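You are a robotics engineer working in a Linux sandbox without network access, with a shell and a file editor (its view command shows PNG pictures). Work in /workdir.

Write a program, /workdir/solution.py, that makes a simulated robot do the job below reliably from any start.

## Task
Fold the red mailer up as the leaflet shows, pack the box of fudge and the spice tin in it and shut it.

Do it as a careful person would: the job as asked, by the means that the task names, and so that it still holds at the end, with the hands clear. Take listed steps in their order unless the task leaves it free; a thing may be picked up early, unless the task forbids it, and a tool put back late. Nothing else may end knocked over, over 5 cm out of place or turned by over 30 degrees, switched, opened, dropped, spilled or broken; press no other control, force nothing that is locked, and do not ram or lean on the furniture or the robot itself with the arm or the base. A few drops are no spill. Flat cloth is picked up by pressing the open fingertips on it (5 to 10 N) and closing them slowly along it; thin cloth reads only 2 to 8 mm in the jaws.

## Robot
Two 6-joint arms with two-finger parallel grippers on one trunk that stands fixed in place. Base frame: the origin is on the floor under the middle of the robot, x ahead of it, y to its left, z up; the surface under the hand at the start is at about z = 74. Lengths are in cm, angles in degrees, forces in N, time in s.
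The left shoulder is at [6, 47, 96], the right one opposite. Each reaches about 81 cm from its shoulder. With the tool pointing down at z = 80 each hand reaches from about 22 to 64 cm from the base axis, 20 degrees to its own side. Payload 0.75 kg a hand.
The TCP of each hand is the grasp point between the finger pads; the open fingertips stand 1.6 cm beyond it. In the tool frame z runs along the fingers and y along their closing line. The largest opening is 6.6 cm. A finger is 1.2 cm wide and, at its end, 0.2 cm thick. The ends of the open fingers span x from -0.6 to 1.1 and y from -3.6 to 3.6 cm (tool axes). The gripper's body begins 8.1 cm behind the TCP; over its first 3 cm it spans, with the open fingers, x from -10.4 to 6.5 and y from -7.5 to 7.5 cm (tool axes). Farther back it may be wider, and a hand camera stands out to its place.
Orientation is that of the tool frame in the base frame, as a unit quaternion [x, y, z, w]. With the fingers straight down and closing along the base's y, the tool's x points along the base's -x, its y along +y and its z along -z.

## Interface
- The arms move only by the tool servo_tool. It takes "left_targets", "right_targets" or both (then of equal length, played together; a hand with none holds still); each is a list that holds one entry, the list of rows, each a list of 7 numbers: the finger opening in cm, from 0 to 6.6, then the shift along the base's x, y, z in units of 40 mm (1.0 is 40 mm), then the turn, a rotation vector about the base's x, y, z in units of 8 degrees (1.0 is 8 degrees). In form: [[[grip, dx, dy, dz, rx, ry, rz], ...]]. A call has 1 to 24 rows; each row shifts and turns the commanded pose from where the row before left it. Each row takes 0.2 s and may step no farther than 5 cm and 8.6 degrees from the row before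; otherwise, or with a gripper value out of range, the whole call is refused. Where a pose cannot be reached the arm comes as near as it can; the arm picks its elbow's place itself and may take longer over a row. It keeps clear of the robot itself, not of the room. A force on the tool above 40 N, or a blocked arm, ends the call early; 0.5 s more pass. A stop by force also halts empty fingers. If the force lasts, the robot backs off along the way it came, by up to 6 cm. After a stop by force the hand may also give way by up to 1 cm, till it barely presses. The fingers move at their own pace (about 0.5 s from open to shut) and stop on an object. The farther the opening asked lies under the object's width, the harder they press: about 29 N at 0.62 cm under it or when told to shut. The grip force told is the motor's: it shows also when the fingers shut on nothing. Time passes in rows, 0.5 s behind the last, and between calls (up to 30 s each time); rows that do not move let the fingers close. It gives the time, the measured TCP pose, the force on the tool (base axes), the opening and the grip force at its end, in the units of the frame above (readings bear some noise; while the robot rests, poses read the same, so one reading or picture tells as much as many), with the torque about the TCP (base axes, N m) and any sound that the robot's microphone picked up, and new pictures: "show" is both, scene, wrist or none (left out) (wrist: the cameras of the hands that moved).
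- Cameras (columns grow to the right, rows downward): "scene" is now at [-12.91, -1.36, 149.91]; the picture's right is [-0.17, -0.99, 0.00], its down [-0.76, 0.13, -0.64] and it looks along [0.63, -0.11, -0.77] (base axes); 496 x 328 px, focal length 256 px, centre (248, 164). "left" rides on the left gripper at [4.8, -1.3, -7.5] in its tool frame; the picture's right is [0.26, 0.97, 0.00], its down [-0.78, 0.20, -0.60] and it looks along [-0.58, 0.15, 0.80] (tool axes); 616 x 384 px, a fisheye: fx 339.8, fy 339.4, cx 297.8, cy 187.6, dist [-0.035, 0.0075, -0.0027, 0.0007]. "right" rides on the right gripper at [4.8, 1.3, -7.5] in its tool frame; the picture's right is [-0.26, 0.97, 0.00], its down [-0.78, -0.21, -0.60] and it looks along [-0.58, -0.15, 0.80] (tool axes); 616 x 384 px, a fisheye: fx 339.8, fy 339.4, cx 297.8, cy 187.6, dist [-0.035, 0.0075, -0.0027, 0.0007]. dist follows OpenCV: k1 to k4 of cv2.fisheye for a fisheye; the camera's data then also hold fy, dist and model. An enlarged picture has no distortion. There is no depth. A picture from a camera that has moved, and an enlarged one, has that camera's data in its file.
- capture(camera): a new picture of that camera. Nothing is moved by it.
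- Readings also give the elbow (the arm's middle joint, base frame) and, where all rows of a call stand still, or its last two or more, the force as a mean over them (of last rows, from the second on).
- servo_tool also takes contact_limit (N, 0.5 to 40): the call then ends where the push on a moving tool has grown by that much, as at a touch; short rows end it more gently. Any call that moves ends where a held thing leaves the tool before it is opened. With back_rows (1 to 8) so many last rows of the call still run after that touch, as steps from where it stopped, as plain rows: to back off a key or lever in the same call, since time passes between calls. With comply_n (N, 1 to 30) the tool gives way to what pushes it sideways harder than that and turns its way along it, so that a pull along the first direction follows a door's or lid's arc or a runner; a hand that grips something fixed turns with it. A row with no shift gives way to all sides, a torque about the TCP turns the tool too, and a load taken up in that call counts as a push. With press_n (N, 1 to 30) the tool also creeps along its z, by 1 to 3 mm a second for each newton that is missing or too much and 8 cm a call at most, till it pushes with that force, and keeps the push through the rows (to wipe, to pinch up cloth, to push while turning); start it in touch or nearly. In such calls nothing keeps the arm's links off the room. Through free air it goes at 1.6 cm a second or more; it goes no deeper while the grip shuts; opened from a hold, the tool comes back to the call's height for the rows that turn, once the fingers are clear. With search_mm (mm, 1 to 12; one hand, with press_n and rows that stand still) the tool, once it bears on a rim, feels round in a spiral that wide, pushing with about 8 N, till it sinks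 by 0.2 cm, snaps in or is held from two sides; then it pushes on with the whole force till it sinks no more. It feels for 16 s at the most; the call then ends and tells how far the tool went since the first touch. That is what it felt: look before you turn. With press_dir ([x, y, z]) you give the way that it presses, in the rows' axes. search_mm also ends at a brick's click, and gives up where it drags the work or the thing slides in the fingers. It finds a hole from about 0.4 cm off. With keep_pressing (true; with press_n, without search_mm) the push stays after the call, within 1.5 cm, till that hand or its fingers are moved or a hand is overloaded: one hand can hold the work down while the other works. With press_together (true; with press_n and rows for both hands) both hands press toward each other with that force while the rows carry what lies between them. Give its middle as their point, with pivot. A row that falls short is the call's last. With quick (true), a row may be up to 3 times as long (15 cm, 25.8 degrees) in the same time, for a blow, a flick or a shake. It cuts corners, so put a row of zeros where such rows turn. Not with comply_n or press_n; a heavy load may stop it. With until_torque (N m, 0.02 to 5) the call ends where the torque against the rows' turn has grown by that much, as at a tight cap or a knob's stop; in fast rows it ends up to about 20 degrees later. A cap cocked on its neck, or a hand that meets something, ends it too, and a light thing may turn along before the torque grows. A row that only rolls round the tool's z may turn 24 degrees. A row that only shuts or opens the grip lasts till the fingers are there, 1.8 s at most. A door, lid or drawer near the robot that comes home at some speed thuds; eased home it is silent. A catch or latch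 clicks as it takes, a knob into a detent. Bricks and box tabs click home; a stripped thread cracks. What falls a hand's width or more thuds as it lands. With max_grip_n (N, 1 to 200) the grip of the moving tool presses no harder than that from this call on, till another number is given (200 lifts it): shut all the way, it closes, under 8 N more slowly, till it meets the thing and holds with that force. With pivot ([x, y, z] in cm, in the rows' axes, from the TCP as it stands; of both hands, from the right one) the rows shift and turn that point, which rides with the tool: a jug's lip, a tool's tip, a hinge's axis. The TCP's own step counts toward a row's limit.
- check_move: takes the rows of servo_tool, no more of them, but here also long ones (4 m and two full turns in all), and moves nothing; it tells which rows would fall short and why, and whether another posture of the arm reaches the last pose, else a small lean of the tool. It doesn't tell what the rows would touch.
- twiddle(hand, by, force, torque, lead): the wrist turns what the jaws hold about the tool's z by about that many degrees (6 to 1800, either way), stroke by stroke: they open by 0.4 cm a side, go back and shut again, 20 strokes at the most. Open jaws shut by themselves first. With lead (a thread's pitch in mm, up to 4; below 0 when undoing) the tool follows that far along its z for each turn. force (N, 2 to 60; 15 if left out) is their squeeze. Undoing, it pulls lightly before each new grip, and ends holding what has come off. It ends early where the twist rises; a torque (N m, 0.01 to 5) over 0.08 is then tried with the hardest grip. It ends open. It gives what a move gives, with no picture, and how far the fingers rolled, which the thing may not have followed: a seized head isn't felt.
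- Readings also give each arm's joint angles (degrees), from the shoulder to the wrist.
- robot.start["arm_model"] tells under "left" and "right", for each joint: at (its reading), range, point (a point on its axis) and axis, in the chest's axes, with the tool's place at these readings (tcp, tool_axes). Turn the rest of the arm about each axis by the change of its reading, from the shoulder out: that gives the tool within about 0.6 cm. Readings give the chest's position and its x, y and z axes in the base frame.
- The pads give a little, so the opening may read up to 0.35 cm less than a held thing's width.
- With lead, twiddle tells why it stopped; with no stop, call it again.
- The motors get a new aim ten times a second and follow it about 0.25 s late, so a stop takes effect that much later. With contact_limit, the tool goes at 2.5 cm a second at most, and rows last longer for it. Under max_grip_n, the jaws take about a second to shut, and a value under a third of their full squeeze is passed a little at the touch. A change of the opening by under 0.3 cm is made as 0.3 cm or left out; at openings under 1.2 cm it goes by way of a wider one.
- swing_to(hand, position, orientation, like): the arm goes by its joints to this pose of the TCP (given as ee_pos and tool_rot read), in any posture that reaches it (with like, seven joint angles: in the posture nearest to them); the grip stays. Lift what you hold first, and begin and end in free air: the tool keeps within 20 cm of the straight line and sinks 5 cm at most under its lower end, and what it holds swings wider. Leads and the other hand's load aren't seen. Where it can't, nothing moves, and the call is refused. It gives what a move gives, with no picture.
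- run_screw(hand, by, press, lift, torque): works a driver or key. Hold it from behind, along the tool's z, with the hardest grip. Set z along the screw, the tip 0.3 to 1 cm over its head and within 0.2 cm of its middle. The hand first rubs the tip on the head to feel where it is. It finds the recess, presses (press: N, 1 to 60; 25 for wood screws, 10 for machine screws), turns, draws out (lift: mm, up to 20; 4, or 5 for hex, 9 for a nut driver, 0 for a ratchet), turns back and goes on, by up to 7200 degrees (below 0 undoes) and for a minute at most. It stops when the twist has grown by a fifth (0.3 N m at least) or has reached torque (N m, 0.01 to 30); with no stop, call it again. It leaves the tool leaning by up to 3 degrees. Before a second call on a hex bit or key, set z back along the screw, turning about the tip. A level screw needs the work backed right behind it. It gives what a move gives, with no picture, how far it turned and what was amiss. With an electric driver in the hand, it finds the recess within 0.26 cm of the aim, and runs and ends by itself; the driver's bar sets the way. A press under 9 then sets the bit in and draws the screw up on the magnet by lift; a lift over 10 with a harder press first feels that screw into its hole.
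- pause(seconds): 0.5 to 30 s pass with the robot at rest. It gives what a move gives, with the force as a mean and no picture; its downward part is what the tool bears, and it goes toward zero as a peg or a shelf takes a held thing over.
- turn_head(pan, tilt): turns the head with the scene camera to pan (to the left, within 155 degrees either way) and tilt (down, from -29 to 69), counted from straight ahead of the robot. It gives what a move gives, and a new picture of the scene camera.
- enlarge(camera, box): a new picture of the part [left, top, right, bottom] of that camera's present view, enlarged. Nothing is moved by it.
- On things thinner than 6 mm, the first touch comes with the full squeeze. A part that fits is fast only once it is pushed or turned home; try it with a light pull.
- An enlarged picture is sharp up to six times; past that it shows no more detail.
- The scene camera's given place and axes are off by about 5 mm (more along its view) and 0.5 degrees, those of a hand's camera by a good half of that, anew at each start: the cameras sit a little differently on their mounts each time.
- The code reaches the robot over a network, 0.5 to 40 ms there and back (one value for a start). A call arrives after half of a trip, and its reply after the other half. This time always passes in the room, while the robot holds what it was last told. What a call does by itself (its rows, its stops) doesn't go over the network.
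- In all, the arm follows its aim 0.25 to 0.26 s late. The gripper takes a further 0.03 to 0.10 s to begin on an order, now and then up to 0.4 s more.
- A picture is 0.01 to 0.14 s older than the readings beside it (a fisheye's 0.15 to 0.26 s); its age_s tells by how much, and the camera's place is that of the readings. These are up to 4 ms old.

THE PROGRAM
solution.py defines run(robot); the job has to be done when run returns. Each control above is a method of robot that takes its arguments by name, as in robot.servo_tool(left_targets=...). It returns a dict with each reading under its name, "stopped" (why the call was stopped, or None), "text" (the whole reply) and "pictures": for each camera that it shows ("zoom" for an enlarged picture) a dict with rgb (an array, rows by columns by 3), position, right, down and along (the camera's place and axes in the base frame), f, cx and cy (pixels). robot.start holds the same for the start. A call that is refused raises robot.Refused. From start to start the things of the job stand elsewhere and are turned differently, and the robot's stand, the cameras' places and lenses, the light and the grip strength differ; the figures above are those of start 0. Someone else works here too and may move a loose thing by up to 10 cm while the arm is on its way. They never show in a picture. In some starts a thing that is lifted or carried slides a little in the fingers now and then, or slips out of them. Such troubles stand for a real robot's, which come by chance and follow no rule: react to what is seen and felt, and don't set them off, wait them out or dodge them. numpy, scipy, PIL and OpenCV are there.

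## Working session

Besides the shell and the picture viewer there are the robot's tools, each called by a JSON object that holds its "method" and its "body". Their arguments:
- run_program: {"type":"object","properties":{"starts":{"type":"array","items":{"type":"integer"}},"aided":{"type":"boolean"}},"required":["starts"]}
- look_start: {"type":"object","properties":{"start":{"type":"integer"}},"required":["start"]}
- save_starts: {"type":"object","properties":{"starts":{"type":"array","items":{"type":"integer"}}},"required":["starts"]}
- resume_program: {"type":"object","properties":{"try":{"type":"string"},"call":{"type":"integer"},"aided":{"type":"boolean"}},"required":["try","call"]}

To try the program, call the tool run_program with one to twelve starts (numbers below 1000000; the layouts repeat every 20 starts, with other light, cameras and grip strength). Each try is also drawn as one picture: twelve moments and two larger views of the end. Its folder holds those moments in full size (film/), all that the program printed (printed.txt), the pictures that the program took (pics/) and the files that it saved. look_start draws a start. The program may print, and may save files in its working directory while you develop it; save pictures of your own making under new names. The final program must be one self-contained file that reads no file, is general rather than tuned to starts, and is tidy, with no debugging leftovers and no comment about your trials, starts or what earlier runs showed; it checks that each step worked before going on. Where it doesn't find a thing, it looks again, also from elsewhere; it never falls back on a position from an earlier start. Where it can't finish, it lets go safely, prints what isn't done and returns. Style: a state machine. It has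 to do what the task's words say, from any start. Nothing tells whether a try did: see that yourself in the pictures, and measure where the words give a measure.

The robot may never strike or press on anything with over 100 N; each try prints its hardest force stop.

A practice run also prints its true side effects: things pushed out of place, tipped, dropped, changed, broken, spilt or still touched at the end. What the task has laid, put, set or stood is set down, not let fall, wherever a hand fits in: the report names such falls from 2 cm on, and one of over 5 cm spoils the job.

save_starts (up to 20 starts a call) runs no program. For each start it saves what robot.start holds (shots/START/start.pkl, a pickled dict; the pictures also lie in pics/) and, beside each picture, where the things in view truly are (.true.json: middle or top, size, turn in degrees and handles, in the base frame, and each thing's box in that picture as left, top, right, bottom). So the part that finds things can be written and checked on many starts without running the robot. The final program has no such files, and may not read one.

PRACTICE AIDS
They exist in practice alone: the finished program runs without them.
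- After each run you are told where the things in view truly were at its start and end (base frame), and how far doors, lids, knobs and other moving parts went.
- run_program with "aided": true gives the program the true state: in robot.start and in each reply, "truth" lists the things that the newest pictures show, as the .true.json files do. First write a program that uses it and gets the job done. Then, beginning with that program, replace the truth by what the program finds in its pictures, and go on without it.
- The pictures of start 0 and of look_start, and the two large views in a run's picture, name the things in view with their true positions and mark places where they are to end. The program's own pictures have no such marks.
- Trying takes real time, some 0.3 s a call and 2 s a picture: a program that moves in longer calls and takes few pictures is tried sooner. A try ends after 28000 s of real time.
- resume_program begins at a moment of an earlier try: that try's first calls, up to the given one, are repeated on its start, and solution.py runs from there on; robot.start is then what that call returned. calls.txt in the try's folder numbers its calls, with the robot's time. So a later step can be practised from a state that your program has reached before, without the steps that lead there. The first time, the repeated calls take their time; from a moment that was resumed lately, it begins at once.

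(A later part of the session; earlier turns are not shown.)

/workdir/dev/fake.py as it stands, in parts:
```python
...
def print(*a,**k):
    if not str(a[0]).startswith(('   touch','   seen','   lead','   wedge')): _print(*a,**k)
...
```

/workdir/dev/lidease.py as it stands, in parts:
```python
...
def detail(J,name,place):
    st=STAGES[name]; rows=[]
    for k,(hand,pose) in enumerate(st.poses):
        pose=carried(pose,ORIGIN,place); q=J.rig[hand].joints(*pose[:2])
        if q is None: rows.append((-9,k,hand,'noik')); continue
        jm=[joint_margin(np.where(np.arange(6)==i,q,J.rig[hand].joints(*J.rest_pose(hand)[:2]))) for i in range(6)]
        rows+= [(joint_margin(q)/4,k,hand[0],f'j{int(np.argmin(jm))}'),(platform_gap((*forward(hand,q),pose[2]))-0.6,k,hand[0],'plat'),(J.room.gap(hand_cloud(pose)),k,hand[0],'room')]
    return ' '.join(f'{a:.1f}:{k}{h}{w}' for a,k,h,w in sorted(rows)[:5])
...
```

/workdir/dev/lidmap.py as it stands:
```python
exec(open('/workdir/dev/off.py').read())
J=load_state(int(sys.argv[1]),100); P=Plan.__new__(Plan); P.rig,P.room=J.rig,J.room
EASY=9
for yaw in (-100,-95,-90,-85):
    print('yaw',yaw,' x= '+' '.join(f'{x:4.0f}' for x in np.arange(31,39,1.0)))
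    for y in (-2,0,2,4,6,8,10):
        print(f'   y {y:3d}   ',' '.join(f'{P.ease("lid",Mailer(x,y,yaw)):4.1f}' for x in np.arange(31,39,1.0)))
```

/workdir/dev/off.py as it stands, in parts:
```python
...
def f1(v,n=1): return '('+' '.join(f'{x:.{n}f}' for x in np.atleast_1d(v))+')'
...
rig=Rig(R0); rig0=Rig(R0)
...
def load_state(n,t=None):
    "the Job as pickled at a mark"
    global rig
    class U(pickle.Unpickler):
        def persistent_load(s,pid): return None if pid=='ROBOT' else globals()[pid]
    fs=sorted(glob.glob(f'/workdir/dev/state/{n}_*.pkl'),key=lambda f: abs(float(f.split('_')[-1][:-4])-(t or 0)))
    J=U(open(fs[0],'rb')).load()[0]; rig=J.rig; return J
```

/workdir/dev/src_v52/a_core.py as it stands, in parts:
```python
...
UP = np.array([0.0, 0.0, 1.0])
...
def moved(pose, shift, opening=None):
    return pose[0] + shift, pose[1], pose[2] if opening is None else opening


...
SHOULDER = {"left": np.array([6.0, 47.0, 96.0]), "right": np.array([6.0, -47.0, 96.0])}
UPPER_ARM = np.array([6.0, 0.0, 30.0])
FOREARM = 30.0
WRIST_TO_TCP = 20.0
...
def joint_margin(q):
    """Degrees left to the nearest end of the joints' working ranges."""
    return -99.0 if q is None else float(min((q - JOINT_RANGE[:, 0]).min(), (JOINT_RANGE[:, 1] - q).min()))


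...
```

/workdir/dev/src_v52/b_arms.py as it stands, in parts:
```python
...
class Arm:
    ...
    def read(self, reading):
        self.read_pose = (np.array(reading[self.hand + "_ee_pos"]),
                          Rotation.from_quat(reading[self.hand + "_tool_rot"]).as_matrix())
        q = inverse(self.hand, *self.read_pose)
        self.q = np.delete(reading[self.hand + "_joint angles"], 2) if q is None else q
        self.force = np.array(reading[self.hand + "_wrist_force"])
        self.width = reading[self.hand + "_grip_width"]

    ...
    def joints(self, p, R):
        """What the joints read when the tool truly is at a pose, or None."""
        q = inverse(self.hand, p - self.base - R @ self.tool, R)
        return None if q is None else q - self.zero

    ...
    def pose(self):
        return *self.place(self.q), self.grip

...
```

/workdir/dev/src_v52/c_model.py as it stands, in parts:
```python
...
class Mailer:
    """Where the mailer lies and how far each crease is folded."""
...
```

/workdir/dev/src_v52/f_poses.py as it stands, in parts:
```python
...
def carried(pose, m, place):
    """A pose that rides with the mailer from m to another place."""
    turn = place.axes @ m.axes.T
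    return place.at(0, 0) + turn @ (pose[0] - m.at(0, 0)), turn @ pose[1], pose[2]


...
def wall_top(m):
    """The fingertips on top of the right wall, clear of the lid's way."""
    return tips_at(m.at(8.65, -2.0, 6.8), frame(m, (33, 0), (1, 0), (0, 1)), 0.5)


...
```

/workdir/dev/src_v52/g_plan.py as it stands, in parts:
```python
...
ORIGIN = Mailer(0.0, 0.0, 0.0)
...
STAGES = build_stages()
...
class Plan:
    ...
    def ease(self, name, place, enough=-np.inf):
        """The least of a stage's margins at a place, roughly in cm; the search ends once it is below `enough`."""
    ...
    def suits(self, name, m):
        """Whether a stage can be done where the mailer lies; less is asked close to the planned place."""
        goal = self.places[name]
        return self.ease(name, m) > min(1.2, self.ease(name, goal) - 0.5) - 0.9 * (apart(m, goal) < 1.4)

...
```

```bash
cd /workdir; cat src/b_arms.py | sed -n '/^class Rig/,$p'; cat src/i_fold.py
```

```text
class Rig:
    """Both arms and the cameras."""

    def __init__(self, robot):
        self.robot = robot
        self.reply, self.time = robot.start, robot.start["t"]
        self.arms = {hand: Arm(hand, robot.start) for hand in HANDS}
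        self.clicks, self.pushes = 0, {}

    def __getitem__(self, hand):
        return self.arms[hand]

    def call(self, tool, **arguments):
        self.reply = getattr(self.robot, tool)(**arguments)
        self.pushes = {hand: push for hand, push in self.pushes.items() if hand + "_targets" not in arguments}
        self.clicks += sum(line.count("click") for line in self.reply["text"].split("\n") if line.startswith("heard"))
        if "left_ee_pos" in self.reply:
            self.time = self.reply["t"]
            for arm in self.arms.values():
                arm.read(self.reply)
        return self.reply

    def hindrance(self, ways):
        """Why the hands cannot follow some ways, or None."""
        for hand, way in ways.items():
            if min(joint_margin(self[hand].joints(*pose[:2])) for pose in way) < -2:
                return f"a way is out of the {hand} hand's reach"
        limit = min(-0.2, hands_gap(self["left"].pose, self["right"].pose) - 0.2)
        for k in range(max(map(len, ways.values()))):
            if hands_gap(*[ways[hand][min(k, len(ways[hand]) - 1)] if hand in ways else self[hand].pose for hand in HANDS]) < limit:
                return "the hands would meet"
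        return None

    def follow(self, ways, free=False, settle=0, carrying=False, **options):
        """Lead the hands through lists of true poses (p, R, opening), one pose a row.

        free says that the hands end in free air. Returns why the motion was stopped, or None.
        """
        count = max(map(len, ways.values()))
        ways = {hand: list(way) + [way[-1]] * (count - len(way) + settle) for hand, way in ways.items()}
        if self.hindrance(ways):
            raise Trouble(self.hindrance(ways))
        aims, grips, rows, steps = {}, {}, {hand: [] for hand in ways}, []
        for hand, way in ways.items():
            self[hand].rest(self.time)
            aims[hand], grips[hand] = self[hand].aims(way), [self[hand].grip] + [pose[2] for pose in way]
        for k in range(count + settle + 1):
            parts = max(steps_between(self[h].sent, aims[h][k], ROW_SHIFT, ROW_TURN) for h in ways)
            steps += [k] * parts
            for hand in ways:
                arm, (p, R) = self[hand], aims[hand][k]
                row = [grips[hand][k], *((p - arm.sent[0]) / 4 / parts), *(to_rotvec(R @ arm.sent[1].T) / 8 / parts)]
                rows[hand] += [[float(x) for x in row]] * parts
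                arm.sent, arm.grip = (p, R), grips[hand][k]
        size, show = int(np.ceil(len(steps) / np.ceil(len(steps) / 24))), options.pop("show", None)
        for first in range(0, len(steps), size):
            batch = {hand + "_targets": [rows[hand][first:first + size]] for hand in ways}
            if show and first + size >= len(steps):
                batch["show"] = show
            reply = self.call("servo_tool", **batch, **options)
            stopped = reply["stopped"] or ("a move fell short" if "out of reach" in reply["text"] else None)
            if "the robot's body" in reply["text"]:
                for hand in ways:
                    self[hand].body_margin += 0.6
            if stopped:
                row = re.search(r"row (\d+)", stopped)
                done = steps[min(first + (int(row[1]) - 1 if row else 0), len(steps) - 1)]
                for hand in ways:
                    self[hand].halt(grips[hand][done])
                if "held thing" in stopped and not carrying:
                    done = min(max(1, done - 1), count + settle - 1)
                    return self.follow({hand: way[done:] for hand, way in ways.items()}, free, **options) if done else None
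                if "contact_limit" not in options:
                    raise Trouble(stopped)
                break
        for hand in ways:
            arm = self[hand]
            arm.time = self.time
            if free or options.get("press_n"):
                arm.goal = arm.q.copy()
                arm.learn()
        return self.reply["stopped"]

    def line(self, hand, *poses, step=1.0, turn=6.0, **options):
        """Straight lines from pose to pose."""
        return self.follow({hand: through([self[hand].target, *poses], step, turn)}, **options)

    def insist(self, hand, pose, lead):
        """Lead a loaded hand farther until it truly is at a pose; returns by how much its command then leads."""
        for _ in range(3):
            lag = pose[0] - self[hand].pose[0]
            if np.linalg.norm(lag) < 0.15:
                break
            lead = lead + 0.8 * lag
            lead = lead * min(1.0, 1.3 / np.linalg.norm(lead))
            self.follow({hand: [moved(pose, lead)]}, settle=1)
        return lead

    def travel(self, goals, **options):
        """Through free air by the joints."""
        return self.follow({hand: self[hand].joint_way(pose) for hand, pose in goals.items()}, free=True, **options)

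    def press(self, hand, force, direction=-UP, rows=6, **options):
        """Creep along a direction until the hand pushes with this force."""
        arm = self[hand]
        self.call("servo_tool", **{hand + "_targets": [[[float(arm.grip)] + [0.0] * 6] * rows]},
                  press_n=force, press_dir=[float(x) for x in direction], **options)
        arm.goal, arm.time = arm.q.copy(), self.time
        arm.learn()
        if options.get("keep_pressing"):
            self.pushes[hand] = force, direction
        return self.reply["stopped"]

    def renew_pushes(self):
        """An overload of one hand also ends the other hand's lasting push."""
        for hand, (force, direction) in self.pushes.items():
            self.press(hand, 0.6 * force, direction)
            self.press(hand, force, direction, keep_pressing=True)

    def nudge(self, hand, shift):
        """Move a hand's command by a small step, whatever holds the hand back; says whether that went without an overload."""
        arm = self[hand]
        rows = [[float(x) for x in (arm.grip, *(shift / 8), 0, 0, 0)]] * 2
        stopped = self.call("servo_tool", **{hand + "_targets": [rows]})["stopped"]
        arm.sent, arm.goal, arm.time = (arm.sent[0] + shift, arm.sent[1]), arm.q.copy(), self.time
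        if stopped:
            arm.halt(arm.grip)
            self.renew_pushes()
        return not stopped


# --------------------------------------------------------------------------
# Folding the walls
# --------------------------------------------------------------------------
class Folding(Moves):
    """Moves on the walls and their ears."""

    def edge_height(self, fold):
        return fold.length * sind(max(0.0, min(edge_angle(self.mailer, fold), 90.0)))

    def lift_edge(self, hand, fold, last, force):
        """Press a pad against a panel's edge and rise with it to an angle; says whether the edge came along."""
        m, arm, clear = self.mailer, self.rig[hand], self.edge_height(fold)
        first, inward = np.degrees(np.arcsin(clear / fold.length)), -m.axes @ [*fold.out, 0.0]
        contact = finger_at(m, fold, first, 0.0, min(1.2, clear - 0.3))
        self.rig.line(hand, moved(contact, 0.5 * UP - 0.9 * inward), moved(contact, 0.1 * UP - 0.7 * inward), step=0.5, free=True)
        if clear < 0.9:
            self.rig.press(hand, 3.0, -UP, rows=9)
        level = arm.pose[0][2]

        def drawn_in(height):
            return fold.length * cosd(first) - np.sqrt(fold.length**2 - min(clear + height, 0.95 * fold.length) ** 2)

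        shift = ((contact[0] - arm.pose[0]) @ inward + force / 8) * inward
        for _ in range(25):
            if not self.rig.nudge(hand, shift):
                break
            risen, felt = arm.pose[0][2] - level, -arm.force @ inward
            print(f"      risen {risen:.2f} ahead {(arm.pose[0] - contact[0]) @ inward - drawn_in(risen):.2f} F {f1(arm.force,0)}")  # dev
            if (arm.pose[0] - contact[0]) @ inward > drawn_in(risen) + 1.5 + min(1.2, clear):
                break
            if clear + risen > fold.length * sind(last) - 0.2:
                self.note("lifted")
                return True
            step = (0.5 if risen < 1.5 else 0.8) * (felt > 0.8 * force - 1)
            follow = drawn_in(risen + step) - drawn_in(risen)
            shift = step * UP + (follow + np.clip((force - felt) / 12, -0.3, 0.5)) * inward
        self.note("slipped")
        return False

    def let_edge_go(self, hand, fold):
        arm, out = self.rig[hand], self.mailer.axes @ [*fold.out, 0.0]
        self.rig.line(hand, moved(arm.pose, ((finger_at(self.mailer, fold, 0, 1.6)[0] - arm.pose[0]) @ out) * out), step=0.8, free=True)

    @contextmanager
    def below(self, hand, fold):
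        """After a trouble, a hand below a panel slides out sideways, so that it does not lift the mailer as it rises."""
        try:
            yield
        except Trouble:
            self.let_edge_go(hand, fold)
            raise

    def pry(self, hand, fold):
        """Bend a flat panel up just enough for a pad to get below its edge."""
        for attempt in range(7):
            if self.rig[hand].tips[2] > TABLE + 6:
                self.come_down({hand: finger_at(self.mailer, fold, 0.0, 0.8)}, above=1.5)
            elif attempt:
                self.rig.line(hand, moved(finger_at(self.mailer, fold, 0.0, 1.0), 1.5 * UP), step=1.5, free=True)
            self.look(hand, loose={fold.name: 8} if self.mailer.angles[fold.name] else {})
            if self.edge_height(fold) > 0.9:
                return
            lifted = self.lift_edge(hand, fold, 40, fold.force)
            self.let_edge_go(hand, fold)
            self.expect({fold.name: 15.0 if lifted else 5.0})
            if lifted:
                return
        raise Trouble(f"could not lift the edge of the panel '{fold.name}'")

    def get_under(self, hand, fold, angle):
        """Raise a pried panel on a pad."""
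        for _ in range(4):
            ready = finger_at(self.mailer, fold, edge_angle(self.mailer, fold), 1.0)
            self.rig.line(hand, moved(ready, 0.5 * UP), step=1.5, free=True)
            self.look(hand, loose={fold.name: 8})
            pried = self.edge_height(fold) > 0.9
            lifted = self.lift_edge(hand, fold, angle, 4.5 if pried else fold.force)
            if lifted and pried:
                return
            self.let_edge_go(hand, fold)
            self.expect({fold.name: max(self.mailer.angles[fold.name], 18.0 if lifted else 5.0)})
        raise Trouble(f"could not get under the panel '{fold.name}'")

    def crease(self, hand, fold, angle, seconds):
        """Fold a pried panel well over, hold it there so that the crease sets, and let it come back."""
        self.get_under(hand, fold, 48)
        m, rest = self.mailer, 0.6 * (angle - 13)
        depth = min(1.3, fold.length * sind(55) - (self.rig[hand].pose[0] - finger_at(m, fold, 0)[0])[2])
        back = [(a, 0.0) for a in np.arange(angle - 10, rest, -14)] + [(rest, 0.6), (rest, 1.2)]
        with self.below(hand, fold):
            self.rig.follow({hand: [finger_at(m, fold, a, 0.0, np.interp(a, [55, 80], [max(0.6, depth), 1.3]))
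                                    for a in (*range(57, int(angle) - 3, 6), angle)]}, settle=2)
            self.rig.call("pause", seconds=seconds)
            self.note("creased")
            self.rig.follow({hand: [finger_at(m, fold, a, gap, 1.3) for a, gap in back]}, free=True)
        self.rise(hand)
        self.expect({fold.name: rest + 4})

    def pinch_front_wall(self, side):
        hand, (ready, *pinch) = HAND_OF[side], front_pinch(self.mailer, side)
        self.come_down({hand: ready}, above=0.0)
        self.rig.line(hand, *pinch, step=0.5, settle=4, max_grip_n=200)
        self.note("wall pinched")
        self.check_pinch(hand, "the front wall", 1)
        self.expect({"front": FRONT_REST})

    def fold_front_ear(self, side):
        """Sweep a front ear round with one finger, pinch it to the wall for a moment and let it come back upright."""
        hand, sweep = HAND_OF[side], ear_sweep(self.mailer, side)
        self.come_down({hand: sweep[0]}, above=0.0)
        self.rig.follow({hand: through(sweep[:-1], 0.7)})
        self.rig.line(hand, sweep[-1], step=0.5, settle=1, max_grip_n=200)
        self.note("ear pinched")
        self.check_pinch(hand, "the front ear", 2)
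        self.rig.line(hand, *sweep[-2:3:-1], step=1.0, free=True)
        self.rise(hand)
        self.expect({"front ear " + side: 94.0})
        self.note("ear left")

    def release_front_wall(self, side):
        hand = HAND_OF[side]
        self.rig.line(hand, *front_pinch(self.mailer, side)[1::-1], step=0.7, free=True)
        self.rise(hand)

    def pinch_back_ears(self, pinches):
        """pinches: for each side, the spot and the hand's lean."""
        poses = {HAND_OF[side]: back_ear_pinch(self.mailer, side, *pinch) for side, pinch in pinches.items()}
        self.come_down({hand: moved(pose, -0.6 * MIRROR[hand] * self.mailer.axes[:, 0], 3.2) for hand, pose in poses.items()}, above=0.0, height=84.0)
        self.rig.follow({hand: through([self.rig[hand].target, pose], 0.2) for hand, pose in poses.items()}, settle=3, max_grip_n=200)
        self.note("ears pinched")
        for side in pinches:
            self.check_pinch(HAND_OF[side], "the back ear", 1)
            self.expect({"back ear " + side: 90.0})

    def turn_back_wall(self, hands, goal, within, limit):
        """Turn the back wall up by pinched ears until it is seen at an angle; the table keeps the base from turning along."""
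        m, turned = self.mailer, 0.0
        poses = {hand: self.rig[hand].target for hand in hands}
        for _ in range(4):
            lack = goal - self.mailer.angles["back"]
            if abs(lack) < within:
                return
            step = min(lack, limit - turned)
            angles = turned + np.linspace(0, step, 2 + int(abs(step) / 3))[1:]
            self.rig.follow({hand: [round_back_crease(m, pose, angle) for angle in angles] for hand, pose in poses.items()}, settle=1)
            turned += step
            self.expect({"back": goal - 1})
            self.note("back wall")
            self.look(loose={"back": 6})
        if abs(goal - self.mailer.angles["back"]) > 3 * within:
            raise Trouble("could not raise the back wall")

    def clamp_ears(self):
        """From astride them, clamp the right ears: that holds the mailer and its back wall."""
        m, arm = self.mailer, self.rig["right"]
        self.push_down("right", 3)
        self.rig.line("right", moved(arm.pose, 0.8 * UP), astride(m, "R", 1.2, 1.2), astride(m, "R", 0.8, 1.2), step=0.4, free=True)
        self.clamp("right")
        self.check_pinch("right", "the ears", 1)
        self.expect({"back ear R": 90.0, "front ear R": 90.0})

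    def raise_side(self, side):
        """Bend a side up against the ears and fold the strip at its top over, so that both creases set."""
        hand, fold = HAND_OF[side], SIDE_WALLS[side]
        self.pry(hand, fold)
        self.get_under(hand, fold, 40)
        m = self.mailer
        steps = ((78, 7, 26, 1.5), (68, 4, 19, 1.5), (66, 4, 18, 3.3), (66, 4, 18, 5.1), (78, 5, 19, 5.1), (90, 7, 22, 5.1))
        back = ((88, 88, 24, 0), (82, 76, 20, 0), (76, 66, 18, 0), (70, 58, 16, 0), (62, 52, 15, 0), (54, 50, 14, 0), (48, 48, 13, 0.8))
        with self.below(hand, fold):
            self.rig.follow({hand: [side_push(m, side, a, 10, 35, np.interp(a, [3, 45], [1.0, 1.5])) for a in np.arange(3, 88, 3)]})
            self.note("upright")
            self.rig.line(hand, *[side_push(m, side, *step, 0.0, WIDE) for step in steps], step=0.5)
            self.note("raised")
            self.rig.follow({hand: [side_push(m, side, 92, top, 34, 5.1, -0.15, WIDE) for top in np.arange(12, 103, 5)]})
            self.rig.call("pause", seconds=5)
            self.note("top folded")
            self.rig.follow({hand: [side_push(m, side, *angles, 5.1, gap, WIDE) for *angles, gap in back]}, free=True)
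        self.rise(hand, height=90.0)
        self.expect({"outer " + side: 88.0, "top " + side: 45.0, "inner " + side: 18.0, "front ear " + side: 93.0, "back ear " + side: 93.0})
        self.note("side raised")

    def roll_side(self, side):
        """Push a creased side upright and roll its inner wall over the ears."""
        m, hand = self.mailer, HAND_OF[side]
        self.come_down({hand: side_roll(m, side, 50, 50, 15, 3.0, 18, OPEN, 2.5)}, above=0.0, height=88.0)
        self.rig.line(hand, *[side_roll(m, side, *angles, 3.0, 18, OPEN, 0.3) for angles in ((50, 50, 15), (65, 54, 18), (78, 58, 21), (91, 62, 23))], step=0.5)
        steps = ((70, 25, 3.0, 18), (86, 32, 3.3, 16), (93, 41, 4.0, 12), (95, 50, 5.2, 6))
        self.rig.line(hand, *[side_roll(m, side, 91, *step) for step in steps], side_foot(m, side, 4.2), step=0.4)
        self.note("down")
        self.touch(hand, wedged=True)
        for opening in (2.6, 1.8, 1.2):
            self.rig.line(hand, side_foot(m, side, opening), step=0.1)
        self.note("rolled")

    def seat_wall(self, side, heard):
        """Drag a rolled inner wall down between the pads till its tabs click; heard counts the clicks before the roll.

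        A wall that stays thick has its tabs caught on the base short of their slots, and is squeezed at its foot.
        """
        hand = HAND_OF[side]
        rig, arm = self.rig, self.rig[hand]
        for squeeze, height in ((9, 2.4), (12, 2.4), (12, 2.8), (16, 3.4), (7, 3.4), (12, 2.4), (12, 3.8), (16, 4.2), (16, 4.2)):
            if rig.clicks > heard:
                break
            loose = arm.width + 0.5
            rig.line(hand, moved(arm.pose, 0, loose), moved(arm.pose, (TABLE + height - arm.tips[2]) * UP, loose), step=0.4)
            rig.follow({hand: [moved(arm.target, 0, SHUT)]}, settle=6, max_grip_n=squeeze)
            self.note("squeezed")
            if arm.width > 1.12:
                rig.line(hand, moved(arm.pose, 0, arm.width + 0.5), side_foot(self.mailer, side, arm.width + 0.5), step=0.4)
                rig.follow({hand: [moved(side_foot(self.mailer, side, 1.0), 0, SHUT)]}, settle=8, max_grip_n=200)
                self.note("foot squeezed")
            else:
                rig.line(hand, moved(arm.target, (height - 0.4) * (0.2 * toward_shoulder(hand, arm.tips) - UP)), step=0.3)
                self.note("dragged")
        if rig.clicks == heard:
            raise Trouble(f"the tabs of the {hand} wall did not click")
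        self.expect({f"{name} {side}": 90.0 for name in ("outer", "top", "inner", "front ear", "back ear")} | {"front": 89.0, "back": 89.0})
```

```bash
cd /workdir; cat dev/lidease.py; cat dev/off.py | head -40; grep -n "plan\|places" runs/052_start125/log.txt | head; head -12 runs/052_start125/log.txt | cut -c1-400; sed -n '/^class Arm/,/^class Rig/p' src/b_arms.py | head -120
```

```text
exec(open('/workdir/dev/off.py').read())
def detail(J,name,place):
    st=STAGES[name]; rows=[]
    for k,(hand,pose) in enumerate(st.poses):
        pose=carried(pose,ORIGIN,place); q=J.rig[hand].joints(*pose[:2])
        if q is None: rows.append((-9,k,hand,'noik')); continue
        jm=[joint_margin(np.where(np.arange(6)==i,q,J.rig[hand].joints(*J.rest_pose(hand)[:2]))) for i in range(6)]
        rows+= [(joint_margin(q)/4,k,hand[0],f'j{int(np.argmin(jm))}'),(platform_gap((*forward(hand,q),pose[2]))-0.6,k,hand[0],'plat'),(J.room.gap(hand_cloud(pose)),k,hand[0],'room')]
    return ' '.join(f'{a:.1f}:{k}{h}{w}' for a,k,h,w in sorted(rows)[:5])
for n in eval(sys.argv[1]):
    J=load_state(n,100); P=Plan(J.rig,J.room); m=P.places['lid']
    print(n,f1([m.x,m.y,m.yaw]),detail(J,'lid',m),'|',' '.join(f'{P.ease(s,P.places[s]):.1f}' for s in STAGES))
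# offline helper: the sources on a nominal robot
import glob,pickle,itertools,sys,json
exec(''.join(open(f).read() for f in sorted(glob.glob('/workdir/src/[a-y]_*.py'))))
np.set_printoptions(precision=2,suppress=True,linewidth=200)
def f1(v,n=1): return '('+' '.join(f'{x:.{n}f}' for x in np.atleast_1d(v))+')'
class R0: start=pickle.load(open('/workdir/shots/0/start.pkl','rb'))
rig=Rig(R0); rig0=Rig(R0)
import PIL.Image
def load_pic(path):
    d=json.load(open(path+'.json')); d['rgb']=np.array(PIL.Image.open(path+'.png').convert('RGB')); return d
def hand_cam(path,hand,gains=1.0):
    "camera with the arm's calibration applied; the tool pose is got back from the picture's camera pose"
    pic=smoothed(load_pic(path),gains); ref=in_axes(smoothed(R0.start['pictures'][hand]),*rig0[hand].read_pose)
    A=lambda c: np.column_stack([c[k] for k in ('right','down','along')])
    R=A(pic)@A(ref).T; p=pic['position']-R@ref['position']; q=inverse(hand,p,R); rig[hand].q=q
    return rig[hand].camera(pic,q)
def show_fit(c,item,doubt,out='/tmp/m.png',zoom=1.6):
    global find_edges
    fe=find_edges; last={}
    def spy(cam,*a):
        r=fe(cam,*a); last['r']=r; last['c']=cam; print(len(r[0]),'of',len(a[0]),end='; '); return r
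    find_edges=spy; f=fit_item(c,item,doubt); find_edges=fe
    im=cv2.resize(np.clip(last['c']['image'],0,255).astype(np.uint8)[...,::-1].copy(),None,fx=zoom,fy=zoom)
    for it,col in ((item,(255,0,0)),(f,(0,255,255))):
        if it:
            for x in project(c,it.p+it.silhouette(c['position'])[0]@it.R.T): cv2.circle(im,tuple(((x+.5)*zoom).astype(int).tolist()),1,col,-1)
    for x in last['r'][1]: cv2.circle(im,tuple(((x+.5)*zoom).astype(int).tolist()),2,(0,0,255),-1)
    cv2.imwrite(out,im); print(f and (f.p,f.yaw)); return f
def load_state(n,t=None):
    "the Job as pickled at a mark"
    global rig
    class U(pickle.Unpickler):
        def persistent_load(s,pid): return None if pid=='ROBOT' else globals()[pid]
    fs=sorted(glob.glob(f'/workdir/dev/state/{n}_*.pkl'),key=lambda f: abs(float(f.split('_')[-1][:-4])-(t or 0)))
    J=U(open(fs[0],'rb')).load()[0]; rig=J.rig; return J
5:   places {'front wall': '(32 6 -45)2.0', 'left front ear': '(33 6 -95)1.1', 'right front ear': '(33 6 -95)1.0', 'back ears': '(32 6 -95)2.0', 'left side': '(36 6 -85)2.0', 'right side': '(36 6 -85)2.0', 'pack left': '(36 6 -85)2.0', 'pack right': '(35 2 -80)2.0', 'lid': '(36 6 -100)2.0'}
   calibration {'left': np.int64(5), 'right': np.int64(5), 'scene': np.int64(1)}
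   search scene box of fudge ('(41.9 -18.6 74.9)', '(159.9)')
   search scene spice tin ('(53.5 -5.0 75.0)', '(0.0)')
surveyed (29.67 9.62 -54.69) (41.9 -18.6 159.9) (53.5 -5.0 0.0) || dge=(42.2, -18.6, 74.9, -20.0, 0) || tin=(54.0, -5.1, 74.9, -6.0, 0) || M=(30.0, 9.7, 74.1, -55.0, 0)
   places {'front wall': '(32 6 -45)2.0', 'left front ear': '(33 6 -95)1.1', 'right front ear': '(33 6 -95)1.0', 'back ears': '(32 6 -95)2.0', 'left side': '(36 6 -85)2.0', 'right side': '(36 6 -85)2.0', 'pack left': '(36 6 -85)2.0', 'pack right': '(35 2 -80)2.0', 'lid': '(36 6 -100)2.0'}
   zero (-0.0 0.3 -0.5 -0.0 1.7 1.6)(0.1 -0.1 -0.0) (-0.3 0.1 0.0 -0.4 1.4 1.2)(0.0 0.1 -0.1)
#### MARK clear_table t 28.1 call 14 wall 63 cpu 7 (29.7 9.6 -54.7)
   shift spice tin right 20.0 (53.5 -5.0 75.0) to (54.0 -15.0 75.0) (3.7) for right
   height corrected by (0.70)
   seen (53.44 -5.40 74.95) (15.0) off (0.15 -0.10 -5.53)
   height corrected by (-0.19)
   seen (53.55 -5.21 74.95) (15.0) off (-0.03 -0.02 -2.83)
class Arm:
    """One arm: what it was told, where it is, and what its readings are off by."""

    body_margin = 1.0

    def __init__(self, hand, reading):
        self.hand = hand
        self.zero, self.base, self.tool, self.mount = np.zeros(6), np.zeros(3), np.zeros(3), np.zeros(6)
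        self.lag = np.zeros(6)
        self.sent = (np.array(reading[hand + "_ee_pos"]), Rotation.from_quat(reading[hand + "_tool_rot"]).as_matrix())
        self.time = reading["t"]
        self.read(reading)
        self.grip = min(OPEN, self.width)
        self.goal = self.q.copy()
        self.learn()

    def read(self, reading):
        self.read_pose = (np.array(reading[self.hand + "_ee_pos"]),
                          Rotation.from_quat(reading[self.hand + "_tool_rot"]).as_matrix())
        q = inverse(self.hand, *self.read_pose)
        self.q = np.delete(reading[self.hand + "_joint angles"], 2) if q is None else q
        self.force = np.array(reading[self.hand + "_wrist_force"])
        self.width = reading[self.hand + "_grip_width"]

    def place(self, q):
        """Where the tool truly is when the joints read q."""
        p, R = forward(self.hand, q + self.zero)
        return p + self.base + R @ self.tool, R

    def joints(self, p, R):
        """What the joints read when the tool truly is at a pose, or None."""
        q = inverse(self.hand, p - self.base - R @ self.tool, R)
        return None if q is None else q - self.zero

    def camera(self, picture, q):
        """A picture of this hand's camera, with the camera's true place."""
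        local, (p, R) = shifted(in_axes(picture, *forward(self.hand, q)), self.mount), self.place(q)
        return in_axes(local, -R.T @ p, R.T)

    @property
    def pose(self):
        return *self.place(self.q), self.grip

    @property
    def tips(self):
        p, R, _ = self.pose
        return p + R @ TIP

    @property
    def target(self):
        """Where the tool was last meant to go."""
        return *self.place(self.goal), self.grip

    def learn(self):
        """With the hand in free air: note the offset between commands and the motors' aim."""
        p, R = forward(self.hand, self.q - self.lag - sag(self.hand, self.q))
        self.offset = (p - self.sent[0], self.sent[1].T @ R)

    def halt(self, grip):
        """After a stop, the motors aim at where the arm stands."""
        self.goal, self.grip = self.q.copy(), grip
        self.lag = np.clip(-sag(self.hand, self.q), -STICTION, STICTION)
        self.learn()

    def rest(self, until):
        """Standing joints creep toward their aim."""
        eased = self.lag * np.exp(-CREEP * max(0.0, until - self.time))
        self.goal = self.goal + eased - self.lag
        self.lag, self.time = eased, until

    def solve(self, p, R):
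        q = self.joints(p, R)
        if joint_margin(q) < -2:
            raise Trouble(f"the {self.hand} hand cannot reach {np.round(p, 1)}")
        return q

    def can_reach(self, poses, margin=2.0):
        """Whether the joints and the robot's own body let the hand get to all these poses."""
        for p, R, opening in poses:
            q = self.joints(p, R)
            if joint_margin(q) < margin or platform_gap((*forward(self.hand, q), opening)) < self.body_margin:
                return False
        return True

    def joint_way(self, pose, start=None, step=4.0, turn=7.0):
        """Poses on the way there by the joints."""
        a, b = self.goal if start is None else self.solve(*start[:2]), self.solve(*pose[:2])
        probe = [self.place(a + (b - a) * k / 8) for k in range(9)]
        n = 8 * max(max(np.linalg.norm(y[0] - x[0]) / step, np.linalg.norm(to_rotvec(y[1] @ x[1].T)) / turn)
                    for x, y in zip(probe, probe[1:]))
        n = max(1, int(np.ceil(max(n, np.abs(b - a).max() / 12))))
        return [(*self.place(a + (b - a) * k / n), pose[2]) for k in range(1, n + 1)]

    def aims(self, poses):
        """Commanded poses that lead the joints by their friction; the first only takes up the slack."""
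        joints = [self.solve(*pose[:2]) for pose in poses]
        out = []
        for k, q in enumerate(joints):
            step = q - self.goal
            self.lag = np.where(np.abs(step) > 0.02, -np.sign(step) * STICTION, self.lag)
            for aim in ([self.goal, q] if k == 0 else [q]):
                p, R = forward(self.hand, aim - self.lag - sag(self.hand, aim))
                out.append((p - self.offset[0], R @ self.offset[1].T))
            self.goal = q
        return out


class Rig:
```

```bash
cd /workdir; cat > /tmp/t1.py <<'E'
exec(open('/workdir/dev/lidease.py').read().split('for n in')[0])
J=load_state(125,985); J.plan.rig=J.rig
st=STAGES['lid']; print(len(st.poses))
for pl in ((34.9,1.9,-78.8),(34.3,2.2,-83.9),(36.3,5.4,-80.8),(36.3,5.7,-85.6),(36,6,-100),(36.4,12.1,-81.4),(35.3,12.8,-85.4)):
    m=Mailer(*pl,st.angles)
    print(pl,'%.1f'%J.plan.ease('lid',m),detail(J,'lid',m))
    for up in (0,1.5,2.5,4):
        p=moved(wall_top(m),up*UP); q=J.rig['right'].joints(*p[:2]); print('    ',up,None if q is None else (f1(q,0),'%.1f'%joint_margin(q)),end='')
    print()
print(LIMITS if 'LIMITS' in globals() else '')
E
python3 /tmp/t1.py; grep -n "def joint_margin" -A8 src/a_core.py; grep -n "def inverse" -A28 src/a_core.py
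```

```text
40
(34.9, 1.9, -78.8) -2.1 -2.1:39rj5 -1.5:38rj5 -1.0:16lj5 -0.5:15lj5 1.6:28lj5
     0 ('(43 29 104 49 37 174)', '-5.9')     1.5 ('(43 27 104 47 39 176)', '-8.5')     2.5 ('(43 26 103 45 40 178)', '-10.1')     4 ('(43 24 103 43 41 -179)', '-11.5')
(34.3, 2.2, -83.9) -3.0 -3.0:39rj5 -2.4:38rj5 0.8:16lj5 1.2:15lj5 3.3:0lj5
     0 ('(46 27 108 51 32 178)', '-9.6')     1.5 ('(46 25 108 48 33 -179)', '-11.3')     2.5 ('(46 24 107 47 34 -177)', '-9.3')     4 ('(46 22 107 44 36 -175)', '-6.5')
(36.3, 5.4, -80.8) -2.5 -2.5:38rj5 -1.8:39rj5 0.8:16lj5 1.3:15lj5 3.2:0lj5
     0 ('(46 33 96 45 37 -178)', '-9.8')     1.5 ('(46 32 96 43 39 -176)', '-7.6')     2.5 ('(46 31 95 42 40 -174)', '-6.1')     4 ('(46 29 95 41 41 -172)', '-3.9')
(36.3, 5.7, -85.6) -1.3 -1.3:38rj5 -0.5:39rj5 3.1:16lj5 3.4:15lj5 4.3:0lj5
     0 ('(48 32 99 46 33 -173)', '-5.3')     1.5 ('(48 30 98 44 34 -171)', '-2.7')     2.5 ('(48 29 98 42 35 -169)', '-1.1')     4 ('(48 27 98 40 37 -167)', '1.3')
(36, 6, -100) 1.8 1.8:39rj4 2.0:20lj2 2.6:38rj4 3.2:31rj5 3.3:1lroom
     0 ('(54 28 106 43 19 -154)', '10.4')     1.5 ('(54 27 105 39 21 -150)', '12.1')     2.5 ('(54 25 105 37 22 -148)', '13.3')     4 ('(54 24 104 34 24 -144)', '15.2')
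(36.4, 12.1, -81.4) 0.9 0.9:38rj5 1.8:39rj5 2.6:16lj5 3.1:15lj5 3.3:0lj5
     0 ('(51 41 81 38 39 -164)', '3.5')     1.5 ('(51 39 81 37 41 -163)', '5.3')     2.5 ('(51 38 80 36 42 -162)', '6.4')     4 ('(51 37 80 35 43 -160)', '8.1')
(35.3, 12.8, -85.4) 2.0 2.3:38rj5 2.8:16lj4 3.0:28lj4 3.4:39rj5 3.7:0lj5
     0 ('(54 39 84 38 35 -159)', '9.3')     1.5 ('(54 38 84 36 36 -157)', '11.2')     2.5 ('(54 37 84 35 37 -156)', '12.4')     4 ('(54 35 83 34 39 -154)', '14.2')

154:def joint_margin(q):
155-    """Degrees left to the nearest end of the joints' working ranges."""
156-    return -99.0 if q is None else float(min((q - JOINT_RANGE[:, 0]).min(), (JOINT_RANGE[:, 1] - q).min()))
157-
158-
159-# --------------------------------------------------------------------------
160-# The shape of a hand, for keeping clear
161-# --------------------------------------------------------------------------
162-OPEN, SHUT = 6.6, 0.0
137:def inverse(hand, p, R):
138-    """Joint angles for a pose (elbow up, wrist bent forward), or None if it is too far."""
139-    s = MIRROR[hand]
140-    w = p - WRIST_TO_TCP * R[:, 2] - SHOULDER[hand]
141-    a, d = np.linalg.norm(UPPER_ARM), np.linalg.norm(w)
142-    if not 10.0 < d < a + FOREARM - 0.01:
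143-        return None
144-    waist = np.degrees(np.arctan2(w[1], w[0]))
145-    rise = np.degrees(np.arcsin(w[2] / d))
146-    upper = rise + np.degrees(np.arccos((a * a + d * d - FOREARM**2) / (2 * a * d)))
147-    fore = rise - np.degrees(np.arccos((FOREARM**2 + d * d - a * a) / (2 * FOREARM * d)))
148-    shoulder = np.degrees(np.arctan2(UPPER_ARM[2], UPPER_ARM[0])) - upper
149-    W = (rot_z(waist) @ rot_y(-fore)).T @ R @ FLANGE.T
150-    wrist = np.degrees([np.arctan2(W[1, 0], -W[2, 0]), np.arccos(np.clip(W[0, 0], -1, 1)), np.arctan2(W[0, 1], W[0, 2])])
151-    return np.array([s * waist, shoulder, 90 - fore - shoulder, s * wrist[0], wrist[1], s * wrist[2]])
152-
153-
154-def joint_margin(q):
155-    """Degrees left to the nearest end of the joints' working ranges."""
156-    return -99.0 if q is None else float(min((q - JOINT_RANGE[:, 0]).min(), (JOINT_RANGE[:, 1] - q).min()))
157-
158-
159-# --------------------------------------------------------------------------
160-# The shape of a hand, for keeping clear
161-# --------------------------------------------------------------------------
162-OPEN, SHUT = 6.6, 0.0
163-TIP = np.array([0.25, 0.0, 1.6])
164-PLATFORM_EDGE, PLATFORM_TOP = 17.0, 83.3
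165-
```

```bash
cd /workdir; cat > /tmp/t1.py <<'E'
exec(open('/workdir/dev/lidease.py').read().split('for n in')[0])
for n,t in ((125,985),(129,994),(123,958),(121,1100),(126,1100)):
    J=load_state(n,t)
    g=J.plan.places['lid']; m=J.mailer
    print(n,f1([g.x,g.y,g.yaw]),'%.2f'%J.plan.ease('lid',g),detail(J,'lid',g),'| at',f1([m.x,m.y,m.yaw]),'%.2f'%J.plan.ease('lid',m),J.plan.suits('lid',m))
    print('    ',' '.join(f'{J.plan.ease(s,J.plan.places[s]):.1f}' for s in STAGES))
E
python3 /tmp/t1.py; ls dev/state | grep ^125_
```

```text
125 (36.5 6.0 -100.0) -9.00 -9.0:20leftnoik 1.9:39rj4 2.7:38rj4 3.0:1lroom 3.4:31rj5 | at (34.9 1.9 -78.8) -2.03 True
     2.0 1.0 0.7 2.0 2.0 2.0 2.0 1.8 -9.0
129 (37.0 6.0 -100.0) -9.00 -9.0:20leftnoik 2.2:39rj4 3.0:38rj4 3.5:31rj5 4.1:35rj5 | at (36.3 5.4 -80.8) -2.53 True
     2.0 2.0 2.0 2.0 2.0 2.0 2.0 2.0 -9.0
123 (33.0 6.0 -95.0) 1.87 1.9:39rj4 2.0:38rj5 3.9:31rj5 4.3:38rplat 4.4:39rplat | at (36.4 12.1 -81.4) 1.27 True
     1.8 2.0 2.0 2.0 2.0 2.0 2.0 1.8 1.9
121 (35.0 6.0 -95.0) 2.00 2.5:38rj5 2.7:39rj4 4.1:16lj4 4.5:28lj4 4.8:38rplat | at (34.9 7.7 -90.5) 2.00 True
     2.0 0.6 0.8 0.8 1.6 2.0 2.0 2.0 2.0
126 (33.0 6.0 -95.0) 1.89 1.9:38rj5 2.2:39rj4 3.3:38rplat 3.3:39rplat 3.9:31rj5 | at (34.1 7.9 -90.0) 1.38 True
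     2.0 0.4 0.2 1.0 1.6 2.0 2.0 2.0 1.9
125_1078.6.pkl
125_1161.5.pkl
125_150.3.pkl
125_28.1.pkl
125_307.9.pkl
125_361.1.pkl
125_500.0.pkl
125_699.3.pkl
125_843.4.pkl
125_984.8.pkl
```

```bash
cd /workdir; grep -n "JOINT_RANGE =" -A2 src/a_core.py; grep -n "^UPPER_ARM\|^FOREARM\|WRIST_TO_TCP =" src/a_core.py; grep -n "def from_shoulder" -A4 src/*.py; cat > /tmp/t1.py <<'E'
exec(open('/workdir/dev/lidease.py').read().split('for n in')[0])
def spare(hand,pose): return np.linalg.norm(UPPER_ARM)+FOREARM-np.linalg.norm(pose[0]-WRIST_TO_TCP*pose[1][:,2]-SHOULDER[hand])
for n in (121,122,123,125,129,131,135,127,134,126):
    J=load_state(n,100); out=[]
    for name,st in STAGES.items():
        g=J.plan.places[name]
        v=min((spare(h,carried(p,ORIGIN,g)),k,h[0]) for k,(h,p) in enumerate(st.poses))
        out.append('%.1f:%d%s'%v)
    g=J.plan.places['lid']
    print(n,' '.join(out),f1([g.x,g.y,g.yaw]))
E
python3 /tmp/t1.py; python3 dev/lidmap.py 125 | head -50
```

```text
115:JOINT_RANGE = np.array([[-170, 170], [-100, 66], [16, 172], [-168, 168], [9, 121], [-168, 168]], float)
116-
117-
111:UPPER_ARM = np.array([6.0, 0.0, 30.0])
112:FOREARM = 30.0
113:WRIST_TO_TCP = 20.0
src/j_pack.py:19:def from_shoulder(hand, point):
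src/j_pack.py-20-    return np.linalg.norm((point - SHOULDER[hand])[..., :2], axis=-1)
src/j_pack.py-21-
src/j_pack.py-22-
src/j_pack.py-23-def fingers_on(hand, point, turn):
121 3.9:8r 14.4:9r 15.1:7r 4.4:24r 4.2:3l 7.2:10r 11.6:2l 4.6:0r 2.2:20l (35.0 6.0 -95.0)
122 3.6:8r 12.0:9r 12.6:7r 2.1:24r 3.8:3l 8.7:10r 9.6:2l 4.4:0r 1.8:20l (35.5 6.0 -95.0)
123 3.3:8r 10.3:9r 10.9:7r 1.8:24r 3.7:3l 2.8:10r 13.2:2l 3.6:0r 3.5:20l (33.0 6.0 -95.0)
125 4.2:8r 12.9:9r 13.5:7r 3.7:24r 4.4:3l 8.0:10r 8.6:2l 3.8:0r 0.3:20l (36.5 6.0 -100.0)
129 4.2:8r 12.2:9r 13.1:7r 2.0:24r 4.4:3l 8.0:10r 8.6:2l 3.8:0r -0.0:20l (37.0 6.0 -100.0)
131 4.2:8r 12.2:9r 13.1:7r 2.4:24r 1.6:3l 9.6:1l 4.1:2l 4.3:0r 3.2:20l (33.5 6.0 -95.0)
135 3.6:8r 14.2:9r 15.1:7r 3.5:24r 3.7:3l 2.8:10r 13.0:2l 4.3:0r 1.5:20l (36.0 6.0 -95.0)
127 3.9:8r 11.0:9r 11.6:7r 2.2:24r 3.7:3l 10.0:10r 7.1:2l 3.7:0r 1.4:20l (35.0 6.0 -100.0)
134 3.3:8r 16.4:9r 17.3:7r 7.2:10l 3.7:3l 12.4:10r 6.0:2l 3.5:0r 3.8:20l (34.5 8.0 -95.0)
126 3.3:8r 14.4:9r 15.1:7r 4.7:24r 3.4:3l 7.4:10r 11.8:2l 4.9:0r 3.5:20l (33.0 6.0 -95.0)
yaw -100  x=   31   32   33   34   35   36   37   38
   y  -2    -9.0 -9.0 -9.0 -9.0 -9.0 -9.0 -9.0 -9.0
   y   0    -9.0 -9.0 -9.0 -9.0 -9.0 -9.0 -9.0 -9.0
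   y   2     0.2  0.2 -9.0 -9.0 -9.0 -9.0 -9.0 -9.0
   y   4     0.4  0.6  0.9  1.2 -0.5 -9.0 -9.0 -9.0
   y   6     0.5  0.8  1.0  1.3  1.6  1.8 -9.0 -9.0
   y   8     0.8  1.0  1.3  1.5  1.8  2.0  0.9  0.3
   y  10     1.1  1.4  1.6  1.8  2.1  2.3  0.9 -0.1
yaw -95  x=   31   32   33   34   35   36   37   38
   y  -2    -9.0 -9.0 -9.0 -9.0 -9.0 -9.0 -9.0 -9.0
   y   0    -3.1 -2.9 -9.0 -9.0 -9.0 -9.0 -9.0 -9.0
   y   2    -1.5 -1.5 -1.4 -1.3 -9.0 -9.0 -9.0 -9.0
   y   4     0.1  0.1  0.1  0.1  0.1  0.2 -9.0 -9.0
   y   6     1.5  1.6  1.6  1.5  1.5  1.5  1.5  0.1
   y   8     1.7  2.0  2.2  2.5  2.8  2.8  2.8  2.4
   y  10     2.0  2.2  2.5  2.7  3.0  3.2  3.4  2.4
yaw -90  x=   31   32   33   34   35   36   37   38
   y  -2    -1.0 -9.0 -9.0 -9.0 -9.0 -9.0 -9.0 -9.0
   y   0    -2.4 -2.5 -2.7 -9.0 -9.0 -9.0 -9.0 -9.0
   y   2    -2.8 -2.7 -2.6 -2.5 -2.4 -9.0 -9.0 -9.0
   y   4    -1.5 -1.4 -1.4 -1.3 -1.3 -1.2 -1.2 -9.0
   y   6    -0.1 -0.1 -0.1 -0.1 -0.1 -0.1 -0.0  0.0
   y   8     1.2  1.2  1.1  1.1  1.1  1.1  1.1  1.1
   y  10     2.5  2.5  2.4  2.3  2.3  2.2  2.2  2.2
yaw -85  x=   31   32   33   34   35   36   37   38
   y  -2    -0.6 -0.6 -9.0 -9.0 -9.0 -9.0 -9.0 -9.0
   y   0    -1.6 -1.7 -1.8 -2.0 -9.0 -9.0 -9.0 -9.0
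   y   2    -3.2 -3.1 -3.0 -2.9 -2.8 -2.7 -9.0 -9.0
   y   4    -2.6 -2.6 -2.5 -2.5 -2.4 -2.3 -2.3 -2.2
   y   6    -1.5 -1.4 -1.4 -1.4 -1.4 -1.3 -1.3 -1.2
   y   8    -0.3 -0.3 -0.3 -0.3 -0.3 -0.3 -0.3 -0.2
   y  10     0.4  0.8  0.8  0.8  0.8  0.7  0.8  0.8
```

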